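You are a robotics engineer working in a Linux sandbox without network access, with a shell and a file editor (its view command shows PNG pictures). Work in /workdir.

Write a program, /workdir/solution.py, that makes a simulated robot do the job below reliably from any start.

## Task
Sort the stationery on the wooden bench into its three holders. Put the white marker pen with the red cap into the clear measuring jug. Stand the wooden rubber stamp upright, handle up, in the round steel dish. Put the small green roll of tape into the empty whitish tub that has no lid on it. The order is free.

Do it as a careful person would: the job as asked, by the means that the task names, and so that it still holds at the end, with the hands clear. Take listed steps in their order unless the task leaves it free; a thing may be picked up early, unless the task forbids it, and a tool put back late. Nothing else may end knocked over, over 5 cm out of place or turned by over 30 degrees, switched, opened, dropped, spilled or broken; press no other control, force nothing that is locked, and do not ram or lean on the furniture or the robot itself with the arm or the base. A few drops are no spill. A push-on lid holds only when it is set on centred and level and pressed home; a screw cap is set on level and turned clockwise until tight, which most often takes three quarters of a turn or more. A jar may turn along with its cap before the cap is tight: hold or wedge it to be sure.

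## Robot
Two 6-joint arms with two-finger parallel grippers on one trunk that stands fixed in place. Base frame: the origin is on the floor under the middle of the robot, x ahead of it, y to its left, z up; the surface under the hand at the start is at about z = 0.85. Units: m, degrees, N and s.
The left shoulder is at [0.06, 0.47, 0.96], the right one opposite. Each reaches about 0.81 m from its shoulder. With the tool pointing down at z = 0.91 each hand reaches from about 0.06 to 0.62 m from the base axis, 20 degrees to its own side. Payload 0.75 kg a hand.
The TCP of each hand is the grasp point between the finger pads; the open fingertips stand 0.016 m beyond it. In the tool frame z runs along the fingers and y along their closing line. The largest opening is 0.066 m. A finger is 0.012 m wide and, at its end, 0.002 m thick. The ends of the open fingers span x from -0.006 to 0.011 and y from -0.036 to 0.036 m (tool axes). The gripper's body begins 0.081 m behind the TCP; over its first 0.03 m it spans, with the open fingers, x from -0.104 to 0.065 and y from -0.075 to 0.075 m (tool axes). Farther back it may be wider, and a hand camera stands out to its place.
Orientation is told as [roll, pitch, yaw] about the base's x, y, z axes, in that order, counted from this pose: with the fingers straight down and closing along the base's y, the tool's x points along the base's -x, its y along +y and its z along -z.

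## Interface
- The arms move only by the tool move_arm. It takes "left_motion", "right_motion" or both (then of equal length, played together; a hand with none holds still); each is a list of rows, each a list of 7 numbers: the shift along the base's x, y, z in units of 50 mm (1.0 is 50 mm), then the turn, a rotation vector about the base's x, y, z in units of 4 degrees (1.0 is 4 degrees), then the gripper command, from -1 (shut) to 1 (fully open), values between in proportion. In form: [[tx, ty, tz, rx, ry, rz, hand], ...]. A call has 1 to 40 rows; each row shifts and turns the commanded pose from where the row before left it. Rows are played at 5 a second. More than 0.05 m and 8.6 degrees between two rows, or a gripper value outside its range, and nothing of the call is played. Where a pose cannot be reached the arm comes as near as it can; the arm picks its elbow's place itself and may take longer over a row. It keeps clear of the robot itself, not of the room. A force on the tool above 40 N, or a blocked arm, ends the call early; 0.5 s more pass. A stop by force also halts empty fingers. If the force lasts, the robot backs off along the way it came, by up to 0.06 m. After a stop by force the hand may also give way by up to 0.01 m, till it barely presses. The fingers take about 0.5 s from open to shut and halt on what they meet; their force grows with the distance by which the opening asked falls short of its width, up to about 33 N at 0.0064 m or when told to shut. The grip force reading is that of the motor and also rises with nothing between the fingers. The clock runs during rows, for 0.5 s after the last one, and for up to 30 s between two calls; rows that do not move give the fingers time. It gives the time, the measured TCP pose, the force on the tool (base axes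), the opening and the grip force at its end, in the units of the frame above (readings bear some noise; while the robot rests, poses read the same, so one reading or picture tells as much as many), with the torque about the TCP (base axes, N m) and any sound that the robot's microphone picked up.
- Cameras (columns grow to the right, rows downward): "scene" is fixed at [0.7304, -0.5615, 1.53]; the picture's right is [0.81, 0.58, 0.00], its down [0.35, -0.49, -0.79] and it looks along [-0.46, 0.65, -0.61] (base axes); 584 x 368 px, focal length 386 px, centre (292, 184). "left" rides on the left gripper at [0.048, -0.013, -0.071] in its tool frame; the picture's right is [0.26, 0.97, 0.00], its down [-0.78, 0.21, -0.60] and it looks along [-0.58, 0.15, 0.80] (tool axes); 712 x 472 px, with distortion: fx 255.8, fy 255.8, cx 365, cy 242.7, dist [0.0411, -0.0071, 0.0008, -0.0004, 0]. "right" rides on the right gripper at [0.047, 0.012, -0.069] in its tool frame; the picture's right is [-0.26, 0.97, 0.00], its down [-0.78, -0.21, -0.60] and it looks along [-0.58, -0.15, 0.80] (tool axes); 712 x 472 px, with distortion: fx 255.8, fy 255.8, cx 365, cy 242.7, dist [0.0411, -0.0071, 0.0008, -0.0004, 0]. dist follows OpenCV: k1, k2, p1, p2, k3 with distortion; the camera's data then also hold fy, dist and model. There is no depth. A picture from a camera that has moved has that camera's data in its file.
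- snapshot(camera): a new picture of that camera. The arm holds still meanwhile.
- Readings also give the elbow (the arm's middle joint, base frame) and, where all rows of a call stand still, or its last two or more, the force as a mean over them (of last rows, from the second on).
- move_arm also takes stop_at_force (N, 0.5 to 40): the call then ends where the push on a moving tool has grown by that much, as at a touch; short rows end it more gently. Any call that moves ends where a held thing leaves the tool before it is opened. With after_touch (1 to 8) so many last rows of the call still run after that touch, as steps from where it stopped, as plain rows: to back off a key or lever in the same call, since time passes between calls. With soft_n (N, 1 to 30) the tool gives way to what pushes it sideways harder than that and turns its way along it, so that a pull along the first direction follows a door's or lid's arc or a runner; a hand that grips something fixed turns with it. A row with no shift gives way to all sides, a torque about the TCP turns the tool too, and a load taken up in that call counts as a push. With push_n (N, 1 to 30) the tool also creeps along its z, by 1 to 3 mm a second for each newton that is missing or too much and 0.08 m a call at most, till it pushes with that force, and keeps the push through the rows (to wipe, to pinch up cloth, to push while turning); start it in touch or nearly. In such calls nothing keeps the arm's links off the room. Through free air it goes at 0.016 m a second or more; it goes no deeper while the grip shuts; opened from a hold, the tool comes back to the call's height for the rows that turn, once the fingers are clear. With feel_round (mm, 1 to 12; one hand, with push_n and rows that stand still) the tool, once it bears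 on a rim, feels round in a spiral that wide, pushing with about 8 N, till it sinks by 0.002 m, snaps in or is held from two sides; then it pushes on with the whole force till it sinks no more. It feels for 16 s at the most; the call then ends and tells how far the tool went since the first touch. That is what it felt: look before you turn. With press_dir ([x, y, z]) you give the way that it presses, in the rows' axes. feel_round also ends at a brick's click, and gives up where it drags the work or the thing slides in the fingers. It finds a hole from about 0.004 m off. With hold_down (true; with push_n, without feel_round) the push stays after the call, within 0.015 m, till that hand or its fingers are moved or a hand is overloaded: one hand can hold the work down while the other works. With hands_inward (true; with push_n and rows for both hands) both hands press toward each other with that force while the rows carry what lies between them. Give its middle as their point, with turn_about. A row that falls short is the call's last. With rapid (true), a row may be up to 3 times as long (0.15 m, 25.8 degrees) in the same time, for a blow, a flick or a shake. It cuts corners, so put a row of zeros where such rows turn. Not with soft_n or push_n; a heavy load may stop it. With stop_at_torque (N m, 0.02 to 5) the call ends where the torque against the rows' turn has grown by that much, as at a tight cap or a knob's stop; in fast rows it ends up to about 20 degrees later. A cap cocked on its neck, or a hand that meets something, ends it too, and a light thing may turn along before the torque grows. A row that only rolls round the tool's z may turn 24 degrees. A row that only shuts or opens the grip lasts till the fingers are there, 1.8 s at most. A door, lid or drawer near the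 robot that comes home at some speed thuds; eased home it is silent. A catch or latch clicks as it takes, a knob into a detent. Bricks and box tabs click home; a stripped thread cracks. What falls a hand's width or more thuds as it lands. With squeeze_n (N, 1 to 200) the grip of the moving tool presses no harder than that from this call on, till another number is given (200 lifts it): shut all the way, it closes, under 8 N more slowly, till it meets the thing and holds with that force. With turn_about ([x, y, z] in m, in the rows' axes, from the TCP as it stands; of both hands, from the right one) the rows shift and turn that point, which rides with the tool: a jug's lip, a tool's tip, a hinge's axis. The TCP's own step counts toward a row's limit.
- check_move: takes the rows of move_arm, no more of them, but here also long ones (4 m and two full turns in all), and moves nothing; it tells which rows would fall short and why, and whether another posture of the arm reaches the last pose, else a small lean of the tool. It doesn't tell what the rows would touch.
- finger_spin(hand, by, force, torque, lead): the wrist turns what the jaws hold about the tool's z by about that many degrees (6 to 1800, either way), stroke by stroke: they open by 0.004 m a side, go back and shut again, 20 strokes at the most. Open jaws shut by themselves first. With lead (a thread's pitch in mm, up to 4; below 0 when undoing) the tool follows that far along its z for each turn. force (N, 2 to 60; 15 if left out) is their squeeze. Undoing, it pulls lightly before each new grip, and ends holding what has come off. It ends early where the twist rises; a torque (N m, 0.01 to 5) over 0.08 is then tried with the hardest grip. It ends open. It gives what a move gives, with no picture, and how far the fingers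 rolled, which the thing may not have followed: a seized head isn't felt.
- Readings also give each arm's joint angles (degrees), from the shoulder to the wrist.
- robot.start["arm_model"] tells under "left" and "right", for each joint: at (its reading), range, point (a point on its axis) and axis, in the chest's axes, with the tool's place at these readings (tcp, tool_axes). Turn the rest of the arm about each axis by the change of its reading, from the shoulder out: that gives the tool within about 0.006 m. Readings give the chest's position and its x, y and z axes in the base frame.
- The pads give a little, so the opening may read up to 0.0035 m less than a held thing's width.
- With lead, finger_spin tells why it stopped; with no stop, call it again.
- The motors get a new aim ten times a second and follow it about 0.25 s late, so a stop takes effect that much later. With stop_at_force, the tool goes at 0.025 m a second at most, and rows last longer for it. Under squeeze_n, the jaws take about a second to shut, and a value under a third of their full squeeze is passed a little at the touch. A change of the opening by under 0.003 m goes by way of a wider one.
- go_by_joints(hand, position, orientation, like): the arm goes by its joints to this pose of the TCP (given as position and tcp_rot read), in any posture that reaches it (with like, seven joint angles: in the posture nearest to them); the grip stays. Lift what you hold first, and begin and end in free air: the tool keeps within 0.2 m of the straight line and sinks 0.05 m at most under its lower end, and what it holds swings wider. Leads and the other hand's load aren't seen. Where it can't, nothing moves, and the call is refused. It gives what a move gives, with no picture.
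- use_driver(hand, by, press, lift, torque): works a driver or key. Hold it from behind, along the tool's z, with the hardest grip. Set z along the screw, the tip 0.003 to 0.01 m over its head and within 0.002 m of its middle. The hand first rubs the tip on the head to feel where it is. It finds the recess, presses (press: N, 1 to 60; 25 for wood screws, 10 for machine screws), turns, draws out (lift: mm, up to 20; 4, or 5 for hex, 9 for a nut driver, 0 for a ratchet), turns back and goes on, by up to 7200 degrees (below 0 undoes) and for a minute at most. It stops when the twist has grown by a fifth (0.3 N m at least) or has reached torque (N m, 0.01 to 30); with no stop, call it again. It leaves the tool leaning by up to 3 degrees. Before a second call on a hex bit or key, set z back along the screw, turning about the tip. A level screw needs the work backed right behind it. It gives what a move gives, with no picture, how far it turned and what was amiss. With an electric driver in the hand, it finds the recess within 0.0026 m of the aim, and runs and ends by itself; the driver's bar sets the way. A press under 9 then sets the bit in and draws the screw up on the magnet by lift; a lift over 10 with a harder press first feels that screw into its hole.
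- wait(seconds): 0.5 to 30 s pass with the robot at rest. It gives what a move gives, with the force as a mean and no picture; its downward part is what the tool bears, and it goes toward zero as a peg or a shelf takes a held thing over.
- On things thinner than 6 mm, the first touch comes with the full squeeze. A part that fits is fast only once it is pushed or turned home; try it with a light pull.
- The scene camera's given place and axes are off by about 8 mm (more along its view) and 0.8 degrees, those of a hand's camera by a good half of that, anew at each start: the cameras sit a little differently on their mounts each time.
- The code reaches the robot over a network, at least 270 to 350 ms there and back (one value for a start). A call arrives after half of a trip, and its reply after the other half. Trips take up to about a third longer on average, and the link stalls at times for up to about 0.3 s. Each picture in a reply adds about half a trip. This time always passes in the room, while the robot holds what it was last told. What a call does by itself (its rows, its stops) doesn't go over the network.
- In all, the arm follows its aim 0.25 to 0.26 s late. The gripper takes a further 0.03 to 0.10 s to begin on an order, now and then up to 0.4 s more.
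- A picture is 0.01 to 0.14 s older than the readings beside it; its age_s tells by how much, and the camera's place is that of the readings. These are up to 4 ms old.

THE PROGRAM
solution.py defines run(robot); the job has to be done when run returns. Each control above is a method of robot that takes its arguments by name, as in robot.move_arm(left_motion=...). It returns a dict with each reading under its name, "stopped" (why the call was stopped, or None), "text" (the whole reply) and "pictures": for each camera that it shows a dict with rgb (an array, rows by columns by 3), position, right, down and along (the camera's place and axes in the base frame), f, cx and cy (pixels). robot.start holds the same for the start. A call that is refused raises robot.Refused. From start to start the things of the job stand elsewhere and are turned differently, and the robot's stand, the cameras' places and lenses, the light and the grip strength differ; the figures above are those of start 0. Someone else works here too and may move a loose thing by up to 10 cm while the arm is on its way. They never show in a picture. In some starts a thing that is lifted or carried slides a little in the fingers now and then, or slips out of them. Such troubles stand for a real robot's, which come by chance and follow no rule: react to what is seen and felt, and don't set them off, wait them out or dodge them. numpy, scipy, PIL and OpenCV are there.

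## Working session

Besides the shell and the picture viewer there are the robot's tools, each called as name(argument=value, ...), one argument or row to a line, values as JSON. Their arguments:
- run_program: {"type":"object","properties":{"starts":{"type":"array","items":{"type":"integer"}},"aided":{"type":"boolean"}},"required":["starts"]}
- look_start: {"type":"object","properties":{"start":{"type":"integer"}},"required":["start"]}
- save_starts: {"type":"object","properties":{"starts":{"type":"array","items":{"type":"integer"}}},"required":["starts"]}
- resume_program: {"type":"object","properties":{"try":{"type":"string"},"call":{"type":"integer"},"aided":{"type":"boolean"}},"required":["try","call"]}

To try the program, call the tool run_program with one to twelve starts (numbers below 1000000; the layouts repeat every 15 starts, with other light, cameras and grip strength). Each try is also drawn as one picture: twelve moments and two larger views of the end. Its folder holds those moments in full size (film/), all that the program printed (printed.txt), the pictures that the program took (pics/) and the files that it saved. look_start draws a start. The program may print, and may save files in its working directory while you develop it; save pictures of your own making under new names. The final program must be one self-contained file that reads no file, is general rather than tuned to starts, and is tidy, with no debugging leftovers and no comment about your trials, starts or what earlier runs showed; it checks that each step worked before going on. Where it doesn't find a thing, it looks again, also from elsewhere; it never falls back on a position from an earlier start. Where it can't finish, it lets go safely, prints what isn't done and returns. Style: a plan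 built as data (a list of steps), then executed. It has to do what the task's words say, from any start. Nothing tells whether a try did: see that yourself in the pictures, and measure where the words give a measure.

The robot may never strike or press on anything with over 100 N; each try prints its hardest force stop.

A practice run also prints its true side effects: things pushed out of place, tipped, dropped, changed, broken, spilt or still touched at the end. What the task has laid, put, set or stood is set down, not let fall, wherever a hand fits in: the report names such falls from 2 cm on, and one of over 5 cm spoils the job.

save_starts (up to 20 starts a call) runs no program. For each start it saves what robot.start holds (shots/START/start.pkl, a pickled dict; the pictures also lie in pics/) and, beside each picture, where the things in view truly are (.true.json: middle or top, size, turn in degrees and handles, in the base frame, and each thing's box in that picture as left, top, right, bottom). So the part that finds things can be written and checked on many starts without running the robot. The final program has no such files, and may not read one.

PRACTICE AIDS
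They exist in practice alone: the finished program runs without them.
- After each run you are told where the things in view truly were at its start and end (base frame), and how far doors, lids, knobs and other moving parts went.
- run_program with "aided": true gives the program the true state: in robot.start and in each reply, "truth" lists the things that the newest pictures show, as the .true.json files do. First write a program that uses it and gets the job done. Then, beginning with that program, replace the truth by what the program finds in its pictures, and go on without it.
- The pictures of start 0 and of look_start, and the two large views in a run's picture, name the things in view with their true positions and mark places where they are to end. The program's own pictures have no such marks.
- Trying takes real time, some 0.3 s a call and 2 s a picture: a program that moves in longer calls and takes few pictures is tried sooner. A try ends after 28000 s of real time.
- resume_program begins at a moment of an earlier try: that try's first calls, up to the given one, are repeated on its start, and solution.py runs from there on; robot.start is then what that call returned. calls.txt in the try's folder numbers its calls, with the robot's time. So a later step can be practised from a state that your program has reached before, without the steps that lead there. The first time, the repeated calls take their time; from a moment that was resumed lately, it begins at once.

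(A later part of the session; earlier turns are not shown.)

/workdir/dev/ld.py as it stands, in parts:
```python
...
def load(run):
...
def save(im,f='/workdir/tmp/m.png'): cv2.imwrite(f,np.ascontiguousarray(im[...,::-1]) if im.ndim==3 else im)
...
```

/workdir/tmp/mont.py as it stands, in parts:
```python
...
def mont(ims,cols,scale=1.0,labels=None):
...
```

```bash
cd /workdir && for f in parts/*.py; do echo "#### $f"; cat $f; done
```

```text
#### parts/00_head.py
"""Sort the stationery: marker into the jug, stamp into the dish, tape into the tub.

The arms first photograph the bench. Its wood grain ties these pictures together and
so calibrates the joints and the cameras. Things are then found by fitting their shapes
to the pictures, and each is moved along a grasp and a release that were searched for
reach and clearance. Lengths are in metres, angles in radians unless marked as degrees.
"""
from dataclasses import dataclass, field
from functools import cached_property

import cv2
import numpy as np
from scipy import ndimage
from scipy.spatial.transform import Rotation

BENCH_Z = 0.85
UP = np.array([0.0, 0.0, 1.0])
DEG = np.pi / 180


class Trouble(Exception):
    """A step did not work."""
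#### parts/10_geom.py


# ---------------------------------------------------------------- geometry

def pose(position=(0, 0, 0), axes=np.eye(3)):
    """4x4 poses from positions and rotation matrices (both may be stacked)."""
    position, axes = np.asarray(position, float), np.asarray(axes, float)
    out = np.zeros(np.broadcast_shapes(position.shape[:-1], axes.shape[:-2]) + (4, 4))
    out[..., :3, :3], out[..., :3, 3], out[..., 3, 3] = axes, position, 1
    return out


def turn(axis, angle):
    """Rotation matrices about the x, y or z axis (0, 1, 2)."""
    angle = np.asarray(angle, float)
    i, j = (axis + 1) % 3, (axis + 2) % 3
    out = np.zeros(angle.shape + (3, 3))
    out[..., axis, axis] = 1
    out[..., i, i] = out[..., j, j] = np.cos(angle)
    out[..., j, i], out[..., i, j] = np.sin(angle), -np.sin(angle)
    return out


def nudge(six):
    """The pose given by a rotation vector and a shift."""
    return pose(six[3:], Rotation.from_rotvec(six[:3]).as_matrix())


def carried(frame, points):
    """Points given in a frame (or in stacked frames), seen from outside it."""
    return points @ np.swapaxes(frame[..., :3, :3], -1, -2) + frame[..., None, :3, 3]


def shifted(frame, by):
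    out = np.array(frame)
    out[..., :3, 3] += by
    return out


def rotation_between(first, second):
    """Rotation vectors, in base axes, that turn the first poses into the second."""
    return Rotation.from_matrix(second[..., :3, :3] @ np.swapaxes(first[..., :3, :3], -1, -2)).as_rotvec()


def line(first, second, count):
    """Poses on the straight way between two poses, both included."""
    part = np.linspace(0, 1, count)[:, None]
    axes = Rotation.from_rotvec(part * rotation_between(first, second)).as_matrix() @ first[:3, :3]
    return pose(first[:3, 3] + part * (second[:3, 3] - first[:3, 3]), axes)


def unit(vector):
    return vector / np.maximum(np.linalg.norm(vector, axis=-1, keepdims=True), 1e-12)


def around(count):
    """Level unit vectors, evenly spread."""
    angle = np.arange(count) * 2 * np.pi / count
    return np.stack([np.cos(angle), np.sin(angle), np.zeros(count)], -1)


TOOL_DOWN = np.diag([-1.0, 1.0, -1.0])


def tool_axes(heading, lean, roll=0.0):
    """The tool with its fingers leaning from straight down toward a heading, rolled about them."""
    return turn(2, heading) @ turn(1, -np.asarray(lean)) @ turn(2, roll) @ TOOL_DOWN


class Kinematics:
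    """An arm with a spherical wrist, measured from the robot's own arm model."""

    MOVING = [0, 1, 3, 4, 5, 6]
    WRIST_TO_TOOL = np.array([[0.0, 0, 1], [0, 1, 0], [-1, 0, 0]])
    LEAST_BEND = 20 * DEG

    def __init__(self, start, hand):
        model = start["arm_model"][hand]
        points = np.array(model["point"])
        upper = points[3] - points[1]
        self.shoulder = points[1] + start["chest position"]
        self.upper = np.linalg.norm(upper)
        self.fore = np.linalg.norm(points[5] - points[3])
        self.hand = np.linalg.norm(model["tcp"] - points[5])
        outward = np.cross(model["axis"][1], UP)
        self.kink = np.arctan2(upper @ outward, upper[2]) - model["at"][1] * DEG
        mirror = np.sign(model["axis"][0][2])
        self.signs = np.array([mirror, 1, 1, mirror, 1, mirror])
        self.limits = (np.array(model["range"])[self.MOVING] + [5, -5]) * DEG

    def links(self, joints):
        """The elbow, the wrist and the tool's pose."""
        q = np.moveaxis(joints * self.signs, -1, 0)
        swing = turn(2, q[0])
        elbow = self.shoulder + (swing @ turn(1, q[1] + self.kink))[..., 2] * self.upper
        forearm = swing @ turn(1, q[1] + q[2] - np.pi / 2)
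        wrist = elbow + forearm[..., 0] * self.fore
        axes = forearm @ turn(0, q[3]) @ turn(1, q[4]) @ turn(0, q[5]) @ self.WRIST_TO_TOOL
        return elbow, wrist, pose(wrist + axes[..., 2] * self.hand, axes)

    def forward(self, joints):
        return self.links(joints)[2]

    def inverse(self, tool):
        """Joints (elbow up, wrist not flipped) and how far they are inside their limits."""
        wrist = tool[..., :3, 3] - tool[..., :3, 2] * self.hand - self.shoulder
        span = np.linalg.norm(wrist, axis=-1)
        cosine = (span**2 - self.upper**2 - self.fore**2) / (2 * self.upper * self.fore)
        bend = np.arccos(np.clip(cosine, -1, 1))
        lift = np.arctan2(self.fore * np.sin(bend), self.upper + self.fore * np.cos(bend))
        swing = np.arctan2(wrist[..., 1], wrist[..., 0])
        shoulder = np.arccos(wrist[..., 2] / span) - lift - self.kink
        elbow = bend + self.kink
        forearm = turn(2, swing) @ turn(1, shoulder + elbow - np.pi / 2)
        rest = np.swapaxes(forearm, -1, -2) @ tool[..., :3, :3] @ self.WRIST_TO_TOOL.T
        pitch = np.arccos(np.clip(rest[..., 0, 0], -1, 1))
        joints = self.signs * np.stack([
            swing, shoulder, elbow, np.arctan2(rest[..., 1, 0], -rest[..., 2, 0]),
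            pitch, np.arctan2(rest[..., 0, 1], rest[..., 0, 2])], -1)
        room = np.minimum(joints - self.limits[:, 0], self.limits[:, 1] - joints).min(-1)
        return joints, np.minimum(room, np.minimum(bend - self.LEAST_BEND, pitch - 8 * DEG))
#### parts/15_shapes.py


# ---------------------------------------------------------------- shapes

def lathed(*rings, count=32):
    """Corners of a solid of revolution about z, from its (radius, height) rings."""
    return np.vstack([around(count) * radius + UP * z for radius, z in rings])


def block(xs, ys, zs, step=1.0):
    """Points on the faces of a box, no farther apart than step."""
    lines = [np.linspace(low, high, int((high - low) / step) + 2) for low, high in (xs, ys, zs)]
    points = np.stack(np.meshgrid(*lines), -1).reshape(-1, 3)
    return points[((points == points.min(0)) | (points == points.max(0))).any(1)]


def segment_distance(points, first, second):
    first, way = np.asarray(first), np.subtract(second, first)
    offset = points - first
    offset = offset - np.clip(offset @ way / (way @ way), 0, 1)[..., None] * way
    return np.sqrt(np.einsum("...i,...i", offset, offset))


@dataclass(eq=False)
class Shape:
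    """What a thing looks like and what room it takes, in its own frame (z along its axis)."""

    name: str
    pieces: list            # convex pieces as (corners, colour); the first one is searched for
    least_score: float      # of its outline in the pictures, to count as seen
    rests: list = field(default_factory=lambda: [pose()])    # its poses on a level surface
    shells: list = field(default_factory=list)    # (radius, z) to (radius, z), and half thickness
    rods: list = field(default_factory=list)      # point to point, and radius
    is_round: bool = False

    @cached_property
    def corners(self):
        return np.vstack([corners for corners, _ in self.pieces])

    def distance(self, points):
        profile = np.stack([np.hypot(points[..., 0], points[..., 1]), points[..., 2]], -1)
        return np.min([segment_distance(profile, a, b) - half for a, b, half in self.shells]
                      + [segment_distance(points, a, b) - radius for a, b, radius in self.rods], axis=0)


MARKER = Shape(
    "marker",
    [(lathed((0.0095, 0.024), (0.0095, 0.064), (0.007, 0.0675), count=16), "red"),
     (lathed((0.0087, -0.058), (0.0087, 0.022), count=16), "white"),
     (lathed((0.006, -0.0675), (0.008, -0.059), count=16), "red")], 0.35,
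    rests=[pose(UP * 0.009, turn(1, 90 * DEG))],
    rods=[((0, 0, -0.06), (0, 0, 0.06), 0.0095)])
STAMP = Shape(
    "stamp",
    [(lathed((0.0078, 0.05), (0.0135, 0.057), (0.015, 0.065), (0.014, 0.072), (0.0105, 0.078), count=24), "ochre"),
     (lathed((0.0085, 0.02), (0.0072, 0.05), count=16), "ochre"),
     (block((-0.031, 0.031), (-0.015, 0.015), (0.003, 0.02)), "ochre")], 0.16,
    rests=[pose(), pose(UP * 0.015, turn(0, 90 * DEG)), pose(UP * 0.034, turn(1, 107 * DEG))],
    rods=[((0, 0, 0.02), (0, 0, 0.05), 0.008), ((0, 0, 0.063), (0, 0, 0.065), 0.015),
          ((-0.023, -0.006, 0.01), (0.023, -0.006, 0.01), 0.011), ((-0.023, 0.006, 0.01), (0.023, 0.006, 0.01), 0.011)])
TAPE = Shape(
    "tape",
    [(lathed((0.031, 0), (0.031, 0.019)), "green")], 0.4,
    rests=[pose(), pose(UP * 0.031, turn(1, 90 * DEG))],
    shells=[((0.0243, 0.006), (0.0243, 0.013), 0.0068)], is_round=True)
JUG = Shape(
    "jug",
    [(lathed((0.048, 0), (0.058, 0.142)), "haze"),
     (block((0.058, 0.102), (-0.01, 0.01), (0.122, 0.13)), "haze"),
     (block((0.09, 0.102), (-0.01, 0.01), (0.05, 0.125)), "haze")], 0.16,
    shells=[((0.047, 0), (0.057, 0.143), 0.0015)],
    rods=[((0.068, 0, 0.122), (0.094, 0, 0.122), 0.012), ((0.094, 0, 0.122), (0.096, 0, 0.05), 0.012),
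          ((-0.058, 0, 0.125), (-0.067, 0, 0.141), 0.004)])
DISH = Shape(
    "dish",
    [(lathed((0.075, 0.041)), "grey")], 0.45,
    shells=[((0.058, 0.003), (0.073, 0.04), 0.002)], is_round=True)
TUB = Shape(
    "tub",
    [(lathed((0.046, 0), (0.0525, 0.1)), "grey")], 0.45,
    shells=[((0.045, 0), (0.0513, 0.099), 0.0012)], is_round=True)
SHAPES = [TUB, DISH, JUG, TAPE, MARKER, STAMP]

FULL_OPENING = 0.066
# Sections of a finger: z, half its width, and its inner and outer face from where the tip grips.
FINGER = np.array([(0.016, 0.006, 0.0, 0.003), (0.0, 0.0095, 0.002, 0.009), (-0.02, 0.016, 0.003, 0.018),
                   (-0.04, 0.023, 0.005, 0.025), (-0.051, 0.028, 0.006, 0.027), (-0.06, 0.021, 0.005, 0.027),
                   (-0.074, 0.02, 0.005, 0.027)])
# Boxes in the tool's frame: the fingers' rail, the bracket and the box on it, the motor, the camera.
HAND_BOXES = [((-0.036, 0.021), (-0.076, 0.076), (-0.11, -0.075)),
              ((-0.06, -0.036), (-0.015, 0.015), (-0.135, -0.095)),
              ((-0.122, -0.06), (-0.028, 0.028), (-0.155, -0.081)),
              ((-0.03, 0.03), (-0.035, 0.035), (-0.22, -0.11)),
              ((0.021, 0.065), (-0.03, 0.03), (-0.11, -0.066))]
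ARM_RADIUS = 0.045


def finger_points(opening, side):
    """Points along the four edges of one finger."""
    z = np.unique(np.concatenate([FINGER[:, 0], np.arange(-0.07, 0.016, 0.006)]))
    half, inner, outer = (np.interp(z, FINGER[::-1, 0], FINGER[::-1, k]) for k in (1, 2, 3))
    return np.vstack([np.column_stack([edge * half, side * (opening / 2 + face), z])
                      for edge in (-1, 1) for face in (inner, outer)])
#### parts/20_view.py


# ---------------------------------------------------------------- pictures and calibration

class View:
    """One picture, with the camera's pose as given and as calibrated."""

    def __init__(self, picture, camera, joints=None, opening=None):
        self.camera, self.joints, self.opening = camera, joints, opening
        self.rgb = np.asarray(picture["rgb"])
        self.size = np.array(self.rgb.shape[1::-1])
        self.focal, self.centre = picture["f"], np.array([picture["cx"], picture["cy"]])
        self.lens = np.array(picture.get("dist", np.zeros(5)), float)
        axes = np.array([picture["right"], picture["down"], picture["along"]], float).T
        self.given = pose(picture["position"], Rotation.from_matrix(axes).as_matrix())
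        self.frame = self.given

    @property
    def eye(self):
        return self.frame[:3, 3]

    def project(self, points):
        """Pixels of points; those behind or far beside the camera fall well outside the picture."""
        local = (points - self.eye) @ self.frame[:3, :3]
        depth = np.maximum(local[..., 2], 0.4 * np.hypot(local[..., 0], local[..., 1]) + 1e-9)
        x, y = local[..., 0] / depth, local[..., 1] / depth
        k1, k2, p1, p2 = self.lens[:4]
        r2 = x * x + y * y
        radial = 1 + r2 * (k1 + k2 * r2)
        bent = [x * radial + 2 * p1 * x * y + p2 * (r2 + 2 * x * x),
                y * radial + 2 * p2 * x * y + p1 * (r2 + 2 * y * y)]
        return np.stack(bent, -1) * self.focal + self.centre

    def rays(self, pixels):
        """Directions, in the camera's axes, of pixels."""
        matrix = np.array([[self.focal, 0, self.centre[0]], [0, self.focal, self.centre[1]], [0, 0, 1]])
        flat = cv2.undistortPoints(np.asarray(pixels, float).reshape(-1, 1, 2), matrix, self.lens)[:, 0]
        return np.column_stack([flat, np.ones(len(flat))])


def sample(layer, pixels):
    """A picture layer at any pixels; zero outside the picture."""
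    flat = np.asarray(pixels, np.float32).reshape(-1, 2)
    padded = np.zeros((-(-max(len(flat), 1) // 512) * 512, 2), np.float32)
    padded[:len(flat)] = flat
    values = cv2.remap(layer, padded.reshape(-1, 512, 2), None, cv2.INTER_LINEAR)
    return values.reshape((-1,) + layer.shape[2:])[:len(flat)].reshape(pixels.shape[:-1] + layer.shape[2:])


def on_level(frame, rays, z=BENCH_Z):
    """Where a camera's rays meet a level plane."""
    way = rays @ frame[:3, :3].T
    return frame[:3, 3] + way * ((z - frame[2, 3]) / way[:, 2:])


def bench_grid(step, z=BENCH_Z):
    """Points that cover all of the bench that the arms can reach."""
    x, y = np.meshgrid(np.arange(0.14, 0.9, step), np.arange(-0.6, 0.85, step), indexing="ij")
    return np.stack([x, y, np.full_like(x, z)], -1)


class Calibration:
    """Joint offsets and camera mounts, fitted so that the bench's grain coincides in all pictures."""

    PART = {"left": slice(0, 12), "right": slice(12, 24), "scene": slice(24, 30)}
    SPREAD = np.array(([2 * DEG] * 6 + [0.5 * DEG] * 3 + [0.005] * 3) * 2 + [DEG] * 3 + [0.012] * 3)
    STEP = 0.00125

    def __init__(self, kinematics):
        self.kinematics = kinematics
        self.values = np.zeros(len(self.SPREAD))
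        self.views, self.grains, self.ties = [], [], []
        self.grid = bench_grid(self.STEP).astype(np.float32)
        self.sift = cv2.SIFT_create(nfeatures=2000, contrastThreshold=0.012)

    def offsets(self, hand):
        return self.values[self.PART[hand]][:6]

    def frame(self, view, values):
        own = values[self.PART[view.camera]]
        mounted = view.given @ nudge(own[-6:])
        if view.camera == "scene":
            return mounted
        read, true = self.kinematics[view.camera].forward(np.array([view.joints, view.joints + own[:6]]))
        return true @ np.linalg.inv(read) @ mounted

    def place(self, view):
        view.frame = self.frame(view, self.values)

    def grain(self, view):
        """Features of the wood, found in the picture as it would look from straight above."""
        pixels = view.project(self.grid)
        flat = sample(view.rgb, pixels).astype(np.float32)
        red, green, blue = np.moveaxis(cv2.GaussianBlur(flat, (0, 0), 1.5), -1, 0)
        distance = np.linalg.norm(self.grid - view.eye, axis=-1)
        sharp = distance**2 < 0.005 * view.focal * (view.eye[2] - BENCH_Z)
        wood = sharp & (red > 1.12 * blue) & (red > 45) & (red > green)
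        light = np.log(cv2.GaussianBlur(flat.mean(-1), (0, 0), 1) + 10)
        detail = np.clip(128 + 600 * (light - cv2.GaussianBlur(light, (0, 0), 12)), 0, 255).astype(np.uint8)
        found = self.sift.detect(detail, cv2.erode(wood.astype(np.uint8), np.ones((11, 11))))
        upright = [cv2.KeyPoint(*k.pt, k.size, 0, k.response, k.octave) for k in {k.pt: k for k in found}.values()]
        if len(upright) < 20:
            return None
        upright, codes = self.sift.compute(detail, upright)
        spots = sample(self.grid, np.array([k.pt for k in upright]))
        return view.rays(view.project(spots)), codes

    def tie(self, first, second):
        """Indices of the features that two pictures share."""
        spots = [on_level(self.views[i].frame, self.grains[i][0])[:, :2].astype(np.float32) for i in (first, second)]
        pairs = cv2.BFMatcher().knnMatch(self.grains[first][1], self.grains[second][1], k=2)
        pairs = np.array([(a.queryIdx, a.trainIdx) for a, b in pairs if a.distance < 0.85 * b.distance], int)
        pairs = pairs.reshape(-1, 2)
        pairs = pairs[np.linalg.norm(spots[0][pairs[:, 0]] - spots[1][pairs[:, 1]], axis=1) < 0.09]
        if len(pairs) < 15:
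            return pairs[:0]
        _, agree = cv2.findHomography(spots[0][pairs[:, 0]], spots[1][pairs[:, 1]], cv2.RANSAC, 0.002)
        pairs = pairs[agree.ravel() > 0]
        return pairs[::len(pairs) // 60 + 1] if len(pairs) >= 15 else pairs[:0]

    def add(self, view):
        """Tie a picture to the earlier ones."""
        self.place(view)
        grain = self.grain(view)
        if grain is None:
            return
        self.views.append(view)
        self.grains.append(grain)
        new = len(self.views) - 1
        for old in range(new):
            pairs = self.tie(new, old)
            if len(pairs):
                self.ties.append((new, old, grain[0][pairs[:, 0]], self.grains[old][0][pairs[:, 1]]))

    def misfit(self, values):
        """Pixel errors of all tied features."""
        frames = [self.frame(view, values) for view in self.views]
        errors = []
        for first, second, rays, others in self.ties:
            spots = (on_level(frames[first], rays) + on_level(frames[second], others)) / 2
            for index, seen in ((first, rays), (second, others)):
                local = (spots - frames[index][:3, 3]) @ frames[index][:3, :3]
                errors.append((local[:, :2] / local[:, 2:] - seen[:, :2]).ravel() * self.views[index].focal)
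        return np.concatenate(errors)

    def solve(self):
        """Fit all values; returns the median error in pixels."""
        if not self.ties:
            return np.inf
        for tolerance in (8, 4, 2, 1, 0.5, 0.5):
            errors = self.misfit(self.values)
            slopes = np.array([self.misfit(self.values + step) - errors for step in np.eye(len(self.values)) * 1e-6])
            slopes /= 1e-6
            weighted = slopes * 0.05 / (1 + (errors / tolerance) ** 2)
            self.values = self.values - np.linalg.solve(weighted @ slopes.T + np.diag(self.SPREAD**-2),
                                                        weighted @ errors + self.values / self.SPREAD**2)
        for view in self.views:
            self.place(view)
        return np.median(abs(self.misfit(self.values)))

    def tied_pictures(self, camera):
        return len({i for tie in self.ties for i in tie[:2] if self.views[i].camera == camera})
#### parts/30_find.py


# ---------------------------------------------------------------- finding things

def ramp(values, low, high):
    return np.clip((values - low) / (high - low), 0, 1).astype(np.float32)


def tints(rgb):
    """Warmth, greenness and lightness of each pixel, on a logarithmic scale."""
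    red, green, blue = np.moveaxis(np.log(cv2.GaussianBlur(rgb.astype(np.float32), (0, 0), 0.7) + 6), -1, 0)
    return np.dstack([red - blue, green - 0.55 * red - 0.45 * blue, (red + green + blue) / 3])


def fill_outline(mask, view, corners):
    pixels = view.project(corners)
    if ((corners - view.eye) @ view.frame[:3, 2]).max() > 0:
        cv2.fillConvexPoly(mask, cv2.convexHull(np.round(pixels).astype(np.int32)), 1)


class Sight:
    """A calibrated picture as layers of the colours that matter, without what the robot hides."""

    def __init__(self, view, arms):
        self.view = view
        hidden = np.zeros(view.rgb.shape[:2], np.uint8)
        for hand, (elbow, wrist, tool, opening) in arms.items():
            parts = [finger_points(opening, side) for side in (-1, 1)]
            if hand != view.camera:
                parts += [block(*box) for box in HAND_BOXES]
                ball = lathed((0.7, -0.7), (1, 0), (0.7, 0.7), count=8) * ARM_RADIUS
                shoulder = arms[hand].shoulder
                for ends in ((shoulder, elbow), (elbow, wrist)):
                    fill_outline(hidden, view, np.vstack([ball + end for end in ends]))
            for part in parts:
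                fill_outline(hidden, view, carried(tool, part))
        margin = 5 if view.camera == "scene" else 13
        self.free = 1 - cv2.dilate(hidden, np.ones((margin, margin))).astype(np.float32)
        self.tints = tints(view.rgb)
#### parts/50_arm.py


# ---------------------------------------------------------------- moving the arms

class Arm:
    """Moves one arm through true joint angles, making up for its offsets and its friction."""

    def __init__(self, robot, hand, calibration):
        self.robot, self.hand, self.calibration = robot, hand, calibration
        self.kinematics = calibration.kinematics[hand]
        self.grip = 1.0
        self.take(robot.start)
        self.command = self.read.copy()

    def take(self, reply):
        self.read = np.array(reply[self.hand + "_joint angles"])[Kinematics.MOVING] * DEG
        self.opening = reply[self.hand + "_gripper_width"]

    @property
    def joints(self):
        return self.read + self.calibration.offsets(self.hand)

    @property
    def tool(self):
        return self.kinematics.forward(self.joints)

    def slack(self, joints):
        """How far friction leaves each reading above its command: after turning up, and after turning down."""
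        reach = np.hypot(*(self.kinematics.links(joints)[1] - self.kinematics.shoulder)[:2])
        return (np.array([-0.15, 0.3, 0.0, -0.2, -0.25, -0.2]) * DEG,
                np.array([0.15, 0.5 + 4.4 * reach, 0.3 + 1.3 * reach, 0.2, 0.25, 0.2]) * DEG)

    def play(self, commands, **options):
        """Command these joint angles, one row each; returns why the robot stopped, if it did."""
        poses = self.kinematics.forward(np.vstack([self.command, commands]))
        steps = np.hstack([np.diff(poses[:, :3, 3], axis=0) / 0.05,
                           rotation_between(poses[:-1], poses[1:]) / (4 * DEG)])
        rows = []
        for step in steps:
            parts = int(max(np.linalg.norm(step[:3]) / 0.95, np.linalg.norm(step[3:]) / 2.1)) + 1
            rows += [[*(step / parts).tolist(), self.grip]] * parts
        for first in range(0, len(rows), 40):
            reply = self.robot.move_arm(**{self.hand + "_motion": rows[first:first + 40]}, **options)
            self.take(reply)
            if reply["stopped"]:
                self.command = self.read.copy()
                return reply["stopped"]
        self.command = commands[-1]
        return None

    def glide(self, path, speed):
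        """Follow a path of true joint angles at about this speed, easing in and out."""
        path = np.vstack([self.joints, path]) - self.calibration.offsets(self.hand)
        poses = self.kinematics.forward(path)
        lengths = np.maximum(np.linalg.norm(np.diff(poses[:, :3, 3], axis=0), axis=1),
                             0.2 * abs(np.diff(path, axis=0)).max(1))
        way = np.concatenate([[0], np.cumsum(lengths + 1e-9)])
        count = int(5 * way[-1] / speed) + 3
        pace = np.minimum(np.minimum(np.arange(1, count + 1), np.arange(count, 0, -1) - 0.5), 3)
        marks = way[-1] * np.cumsum(pace) / pace.sum()
        aims = np.column_stack([np.interp(marks, way, column) for column in path.T])
        commands, command = [], self.command
        for before, aim in zip(np.vstack([path[0], aims]), aims):
            high, low = aim - np.array(self.slack(aim))
            command = np.where(aim > before + 1e-4, high, np.where(aim < before - 1e-4, low, command))
            command = np.clip(command, low, high)
            commands.append(command)
        stopped = self.play(np.array(commands))
        high, low = self.read - np.array(self.slack(self.read))
        last = aims[-1] - np.vstack([path[0], aims])[-4]
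        went = self.read - path[0]
        self.command = np.where((last > 1e-3) & (went > 0.003), high,
                                np.where((last < -1e-3) & (went < -0.003), low, np.clip(self.command, low, high)))
        return stopped

    def set_opening(self, opening, **options):
        self.grip = float(np.clip(2 * opening / FULL_OPENING - 1, -1, 1))
        return self.play(np.array([self.command] * 4), **options)
```

```bash
cd /workdir && for f in dev/build.py dev/rec.py dev/ld.py dev/sv.py dev/x3.py dev/x2.py tmp/mont.py; do echo "#### $f"; cat $f; done; ls runs/006_start0 runs/006_start0/* | head -70
```

```text
#### dev/build.py
import glob,sys
src=''.join(open(f).read() for f in sorted(glob.glob('/workdir/parts/*.py')))
open('/workdir/dev/sol.py','w').write(src)
if len(sys.argv)>1:
    tail='' if sys.argv[1]=='clean' else open('/workdir/dev/rec.py').read()+open(sys.argv[1]).read()
    open('/workdir/solution.py','w').write(src+tail)
#### dev/rec.py


import pickle as _pk, time as _tm
LOG=[];NOTES=[]
class Rec:
    def __init__(s,r): s._r=r;s.start=r.start;s.Refused=r.Refused;LOG.append(('start',{},r.start))
    def __getattr__(s,n):
        def f(**k):
            o=getattr(s._r,n)(**k);LOG.append((n,k,{a:b for a,b in o.items() if a!='text' or o.get('stopped')}));return o
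        return f
def dump(): _pk.dump((LOG,NOTES),open('log.pkl','wb'))
#### dev/ld.py
import sys,pickle;sys.path.insert(0,'/workdir/dev');sys.path.insert(0,'/workdir/tmp')
from sol import *
from mont import mont
np.set_printoptions(suppress=True,precision=3,linewidth=200)
def load(run):
    LOG,NOTES=pickle.load(open(run+'/log.pkl','rb'))
    st=LOG[0][2];cal=Calibration({h:Kinematics(st,h) for h in('left','right')})
    for n in NOTES:
        if n[0]=='cal': cal.values=n[1]
    V=[]
    for n in NOTES:
        if n[0]=='view':
            v=View.__new__(View);v.__dict__.update({k:n[2][k] for k in('camera','joints','opening','rgb','size','focal','centre','lens','given','frame')});cal.place(v)
            v.tag=n[1];v.arms=n[3];v.truth=n[4];V.append(v)
    return LOG,NOTES,cal,V
def save(im,f='/workdir/tmp/m.png'): cv2.imwrite(f,np.ascontiguousarray(im[...,::-1]) if im.ndim==3 else im)
def draw(im,uv,col=(0,255,255),closed=False,s=1,o=(0,0)):
    cv2.polylines(im,[np.round(((uv-o+.5)*s-.5)*8).astype(np.int32)],closed,col,1,cv2.LINE_AA,3)
#### dev/sv.py
SV={'left':[(0.45,0.5,1.16,30,40,165),(0.4,0.25,1.2,15,40,165),(0.3,0.05,1.12,-105,10,90),(0.45,0.45,1.16,-75,40,150),(0.5,0.4,1.2,-45,30,180),(0.4,0.65,1.24,-30,40,-150)],
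'right':[(0.5,-0.15,1.2,15,40,165),(0.4,-0.2,1.24,-15,40,-165),(0.35,-0.45,1.16,75,20,30),(0.35,-0.25,1.16,-45,40,150),(0.55,-0.35,1.16,75,40,-120),(0.35,-0.05,1.2,60,40,-150)]}
#### dev/x3.py
SV={'left':[],'right':[]}
exec(open('/workdir/dev/sv.py').read())
def run(robot):
    robot=Rec(robot)
    try: go(robot)
    finally: dump()
def go(robot):
    cal=Calibration({h:Kinematics(robot.start,h) for h in SV});A={h:Arm(robot,h,cal) for h in SV}
    def mv(a,T,straight=False,speed=.18):
        q,room=a.kinematics.inverse(line(a.tool,T,12) if straight else T)
        if np.min(room)<0: print('unreach',np.round(T[:3,3],2));return False
        q0=a.read.copy();s=a.glide(q if straight else np.linspace(a.joints,q,12),speed)
        if s: print(s)
        NOTES.append(('mv',a.hand,q0,a.command.copy(),a.read.copy(),straight,1000*(a.tool-T)[:3,3]));return True
    def snap(c,tag,add=False):
        v=View(robot.snapshot(camera=c)['pictures'][c],c,*((A[c].read,A[c].opening) if c in A else ()))
        if add: cal.add(v)
        NOTES.append(('view',tag,v.__dict__,{h:(A[h].read,A[h].opening) for h in A},LOG[-1][2].get('truth')));VS.append(v);return v
    VS=[]
    park={h:pose([.36,.48*s,1.22],tool_axes(-70*s*DEG,55*DEG,180*DEG)) for h,s in(('left',1),('right',-1))}
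    for h in A: mv(A[h],park[h])
    snap('scene','scene',True)
    for h in A:
        for x,y,z,hd,ln,ro in SV[h]:
            mv(A[h],pose([x,y,z],tool_axes(hd*DEG,ln*DEG,ro*DEG)));snap(h,'survey',True)
        mv(A[h],park[h])
    print(round(cal.solve(),2),len(cal.ties),[cal.tied_pictures(c) for c in cal.PART])
    for c in('scene','left','right'): snap(c,'watch')
    for v in VS: cal.place(v)
    NOTES.append(('cal',cal.values))
#### dev/x2.py
SV={'left':[],'right':[]}
exec(open('/workdir/dev/sv.py').read())
def run(robot):
    robot=Rec(robot)
    try: go(robot)
    finally: dump()
def go(robot):
    cal=Calibration({h:Kinematics(robot.start,h) for h in SV});A={h:Arm(robot,h,cal) for h in SV}
    def mv(a,T,straight=False,speed=.18):
        q,room=a.kinematics.inverse(line(a.tool,T,12) if straight else T)
        if np.min(room)<0: print('unreach',np.round(T[:3,3],2));return False
        q0=a.read.copy();s=a.glide(q if straight else np.linspace(a.joints,q,12),speed)
        if s: print(s)
        NOTES.append(('mv',a.hand,q0,a.command.copy(),a.read.copy(),straight,1000*(a.tool-T)[:3,3]));return True
    def snap(c,tag,add=False):
        v=View(robot.snapshot(camera=c)['pictures'][c],c,*((A[c].read,A[c].opening) if c in A else ()))
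        if add: cal.add(v)
        NOTES.append(('view',tag,v.__dict__,{h:(A[h].read,A[h].opening) for h in A},LOG[-1][2].get('truth')));VS.append(v);return v
    VS=[]
    park={h:pose([.27,.56*s,1.15],tool_axes(23*s*DEG,0)) for h,s in(('left',1),('right',-1))}
    for h in A: mv(A[h],park[h])
    snap('scene','scene',True)
    for h in A:
        for x,y,z,hd,ln,ro in SV[h]:
            mv(A[h],pose([x,y,z],tool_axes(hd*DEG,ln*DEG,ro*DEG)));snap(h,'survey',True)
        mv(A[h],park[h])
    t=_tm.time();print(cal.solve(),_tm.time()-t,len(cal.ties),np.round(cal.values/cal.SPREAD,2))
    L,R=A['left'],A['right']
    mv(L,pose([.45,.3,1.12],tool_axes(0,60*DEG)))
    mv(L,pose([.45,.13,1.12],tool_axes(0,90*DEG,-150*DEG)))
    mv(R,pose([.42,-.2,1.2],tool_axes(90*DEG,50*DEG,-165*DEG)))
    mv(R,pose([.41,-.05,1.2],tool_axes(90*DEG,55*DEG,-165*DEG)))
    for ro in list(range(-150,46,15))+list(range(90,210,30)):
        mv(L,pose([.45,.13,1.12],tool_axes(0,90*DEG,ro*DEG)));snap('right','finger')
    mv(R,pose([.42,-.2,1.2],tool_axes(90*DEG,50*DEG,-165*DEG)));mv(R,park['right'])
    mv(L,pose([.45,.3,1.12],tool_axes(0,60*DEG)));mv(L,park['left'])
    rng=np.random.default_rng(0)
    for i in range(30):
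        if i%5==0: G=pose([rng.uniform(.28,.6),rng.uniform(.3,.5),1.08],tool_axes(rng.uniform(-1,1),rng.uniform(.2,.7)))
        H=shifted(G,rng.uniform(-1,1,3)*[.02,.02,.03]);mv(L,H,i%5>0,.06 if i%5 else .18);mv(L,H,2,.06);mv(L,H,3,.06)
    for v in VS: cal.place(v)
    NOTES.append(('cal',cal.values))
#### tmp/mont.py
import sys,cv2,numpy as np
def mont(ims,cols,scale=1.0,labels=None):
    h=max(i.shape[0] for i in ims);w=max(i.shape[1] for i in ims)
    o=[]
    for k,i in enumerate(ims):
        if i.ndim==2: i=cv2.cvtColor(i,cv2.COLOR_GRAY2BGR)
        c=np.zeros((h,w,3),np.uint8);c[:i.shape[0],:i.shape[1]]=i
        if scale!=1: c=cv2.resize(c,None,fx=scale,fy=scale,interpolation=cv2.INTER_AREA if scale<1 else cv2.INTER_CUBIC)
        if labels: cv2.putText(c,str(labels[k]),(3,14),0,0.5,(0,0,0),3);cv2.putText(c,str(labels[k]),(3,14),0,0.5,(0,255,255),1)
        o.append(c)
    while len(o)%cols:o.append(np.zeros_like(o[0]))
    return np.vstack([np.hstack(o[i:i+cols]) for i in range(0,len(o),cols)])
if __name__=='__main__':
    out,cols,scale=sys.argv[1],int(sys.argv[2]),float(sys.argv[3])
    fs=sys.argv[4:]
    cv2.imwrite(out,mont([cv2.imread(f) for f in fs],cols,scale,[f.split('/')[-1][:-4] for f in fs]))
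runs/006_start0/calls.txt
runs/006_start0/film.png
runs/006_start0/log.pkl
runs/006_start0/printed.txt
runs/006_start0/solution.py

runs/006_start0:
calls.txt
film
film.png
log.pkl
pics
printed.txt
solution.py

runs/006_start0/film:
00_0s.png
01_10s.png
02_20s.png
03_26s.png
04_35s.png
05_40s.png
06_60s.png
07_65s.png
08_70s.png
09_81s.png
10_91s.png
11_92s.png

runs/006_start0/pics:
000_left.json
000_left.png
000_right.json
000_right.png
000_scene.json
000_scene.png
004_scene.json
004_scene.png
008_left.json
008_left.png
011_left.json
011_left.png
014_left.json
014_left.png
016_left.json
016_left.png
019_left.json
019_left.png
022_left.json
022_left.png
027_right.json
027_right.png
029_right.json
029_right.png
032_right.json
032_right.png
035_right.json
035_right.png
038_right.json
038_right.png
040_right.json
040_right.png
043_scene.json
043_scene.png
044_left.json
044_left.png
045_right.json
045_right.png
```

View /workdir/start0/pics/000_scene.png

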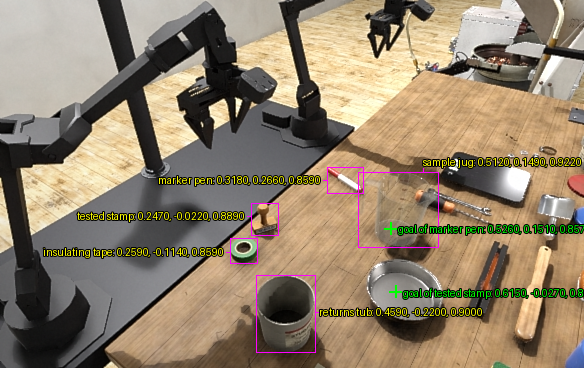

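```bash
cd /workdir && python3 -c "
import sys;sys.path.insert(0,'dev')
from ld import *
LOG,NOTES,cal,V=load('runs/006_start7')
save(mont([v.rgb for v in V],4,0.68,[f'{i} {v.camera} {v.tag}' for i,v in enumerate(V)]))
for t in LOG[0][2]['truth']: print(t)
"
```

```text
{'name': 'marker pen', 'centre': [0.271, 0.205, 0.859], 'size': [0.135, 0.02, 0.018], 'yaw': 38.0, 'tilt': 0, 'foot_top_z': [0.85, 0.868]}
{'name': 'sample jug', 'centre': [0.501, 0.282, 0.922], 'size': [0.173, 0.12, 0.145], 'yaw': 176.0, 'tilt': 0, 'foot_top_z': [0.85, 0.995], 'handles': [[0.421, 0.287, 0.93]]}
{'name': 'tested stamp', 'centre': [0.232, 0.093, 0.889], 'size': [0.062, 0.03, 0.078], 'yaw': 9.0, 'tilt': 0, 'foot_top_z': [0.85, 0.928]}
{'name': 'parts dish', 'top': [0.641, 0.083, 0.864], 'size': [0.094, 0.094], 'yaw': -179.0}
{'name': 'insulating tape', 'centre': [0.314, -0.125, 0.859], 'size': [0.062, 0.062, 0.019], 'yaw': 111.0, 'tilt': 0, 'foot_top_z': [0.85, 0.869]}
{'name': 'returns tub', 'centre': [0.476, -0.152, 0.9], 'size': [0.106, 0.103, 0.1], 'yaw': 13.0, 'tilt': 0, 'foot_top_z': [0.85, 0.95]}
```

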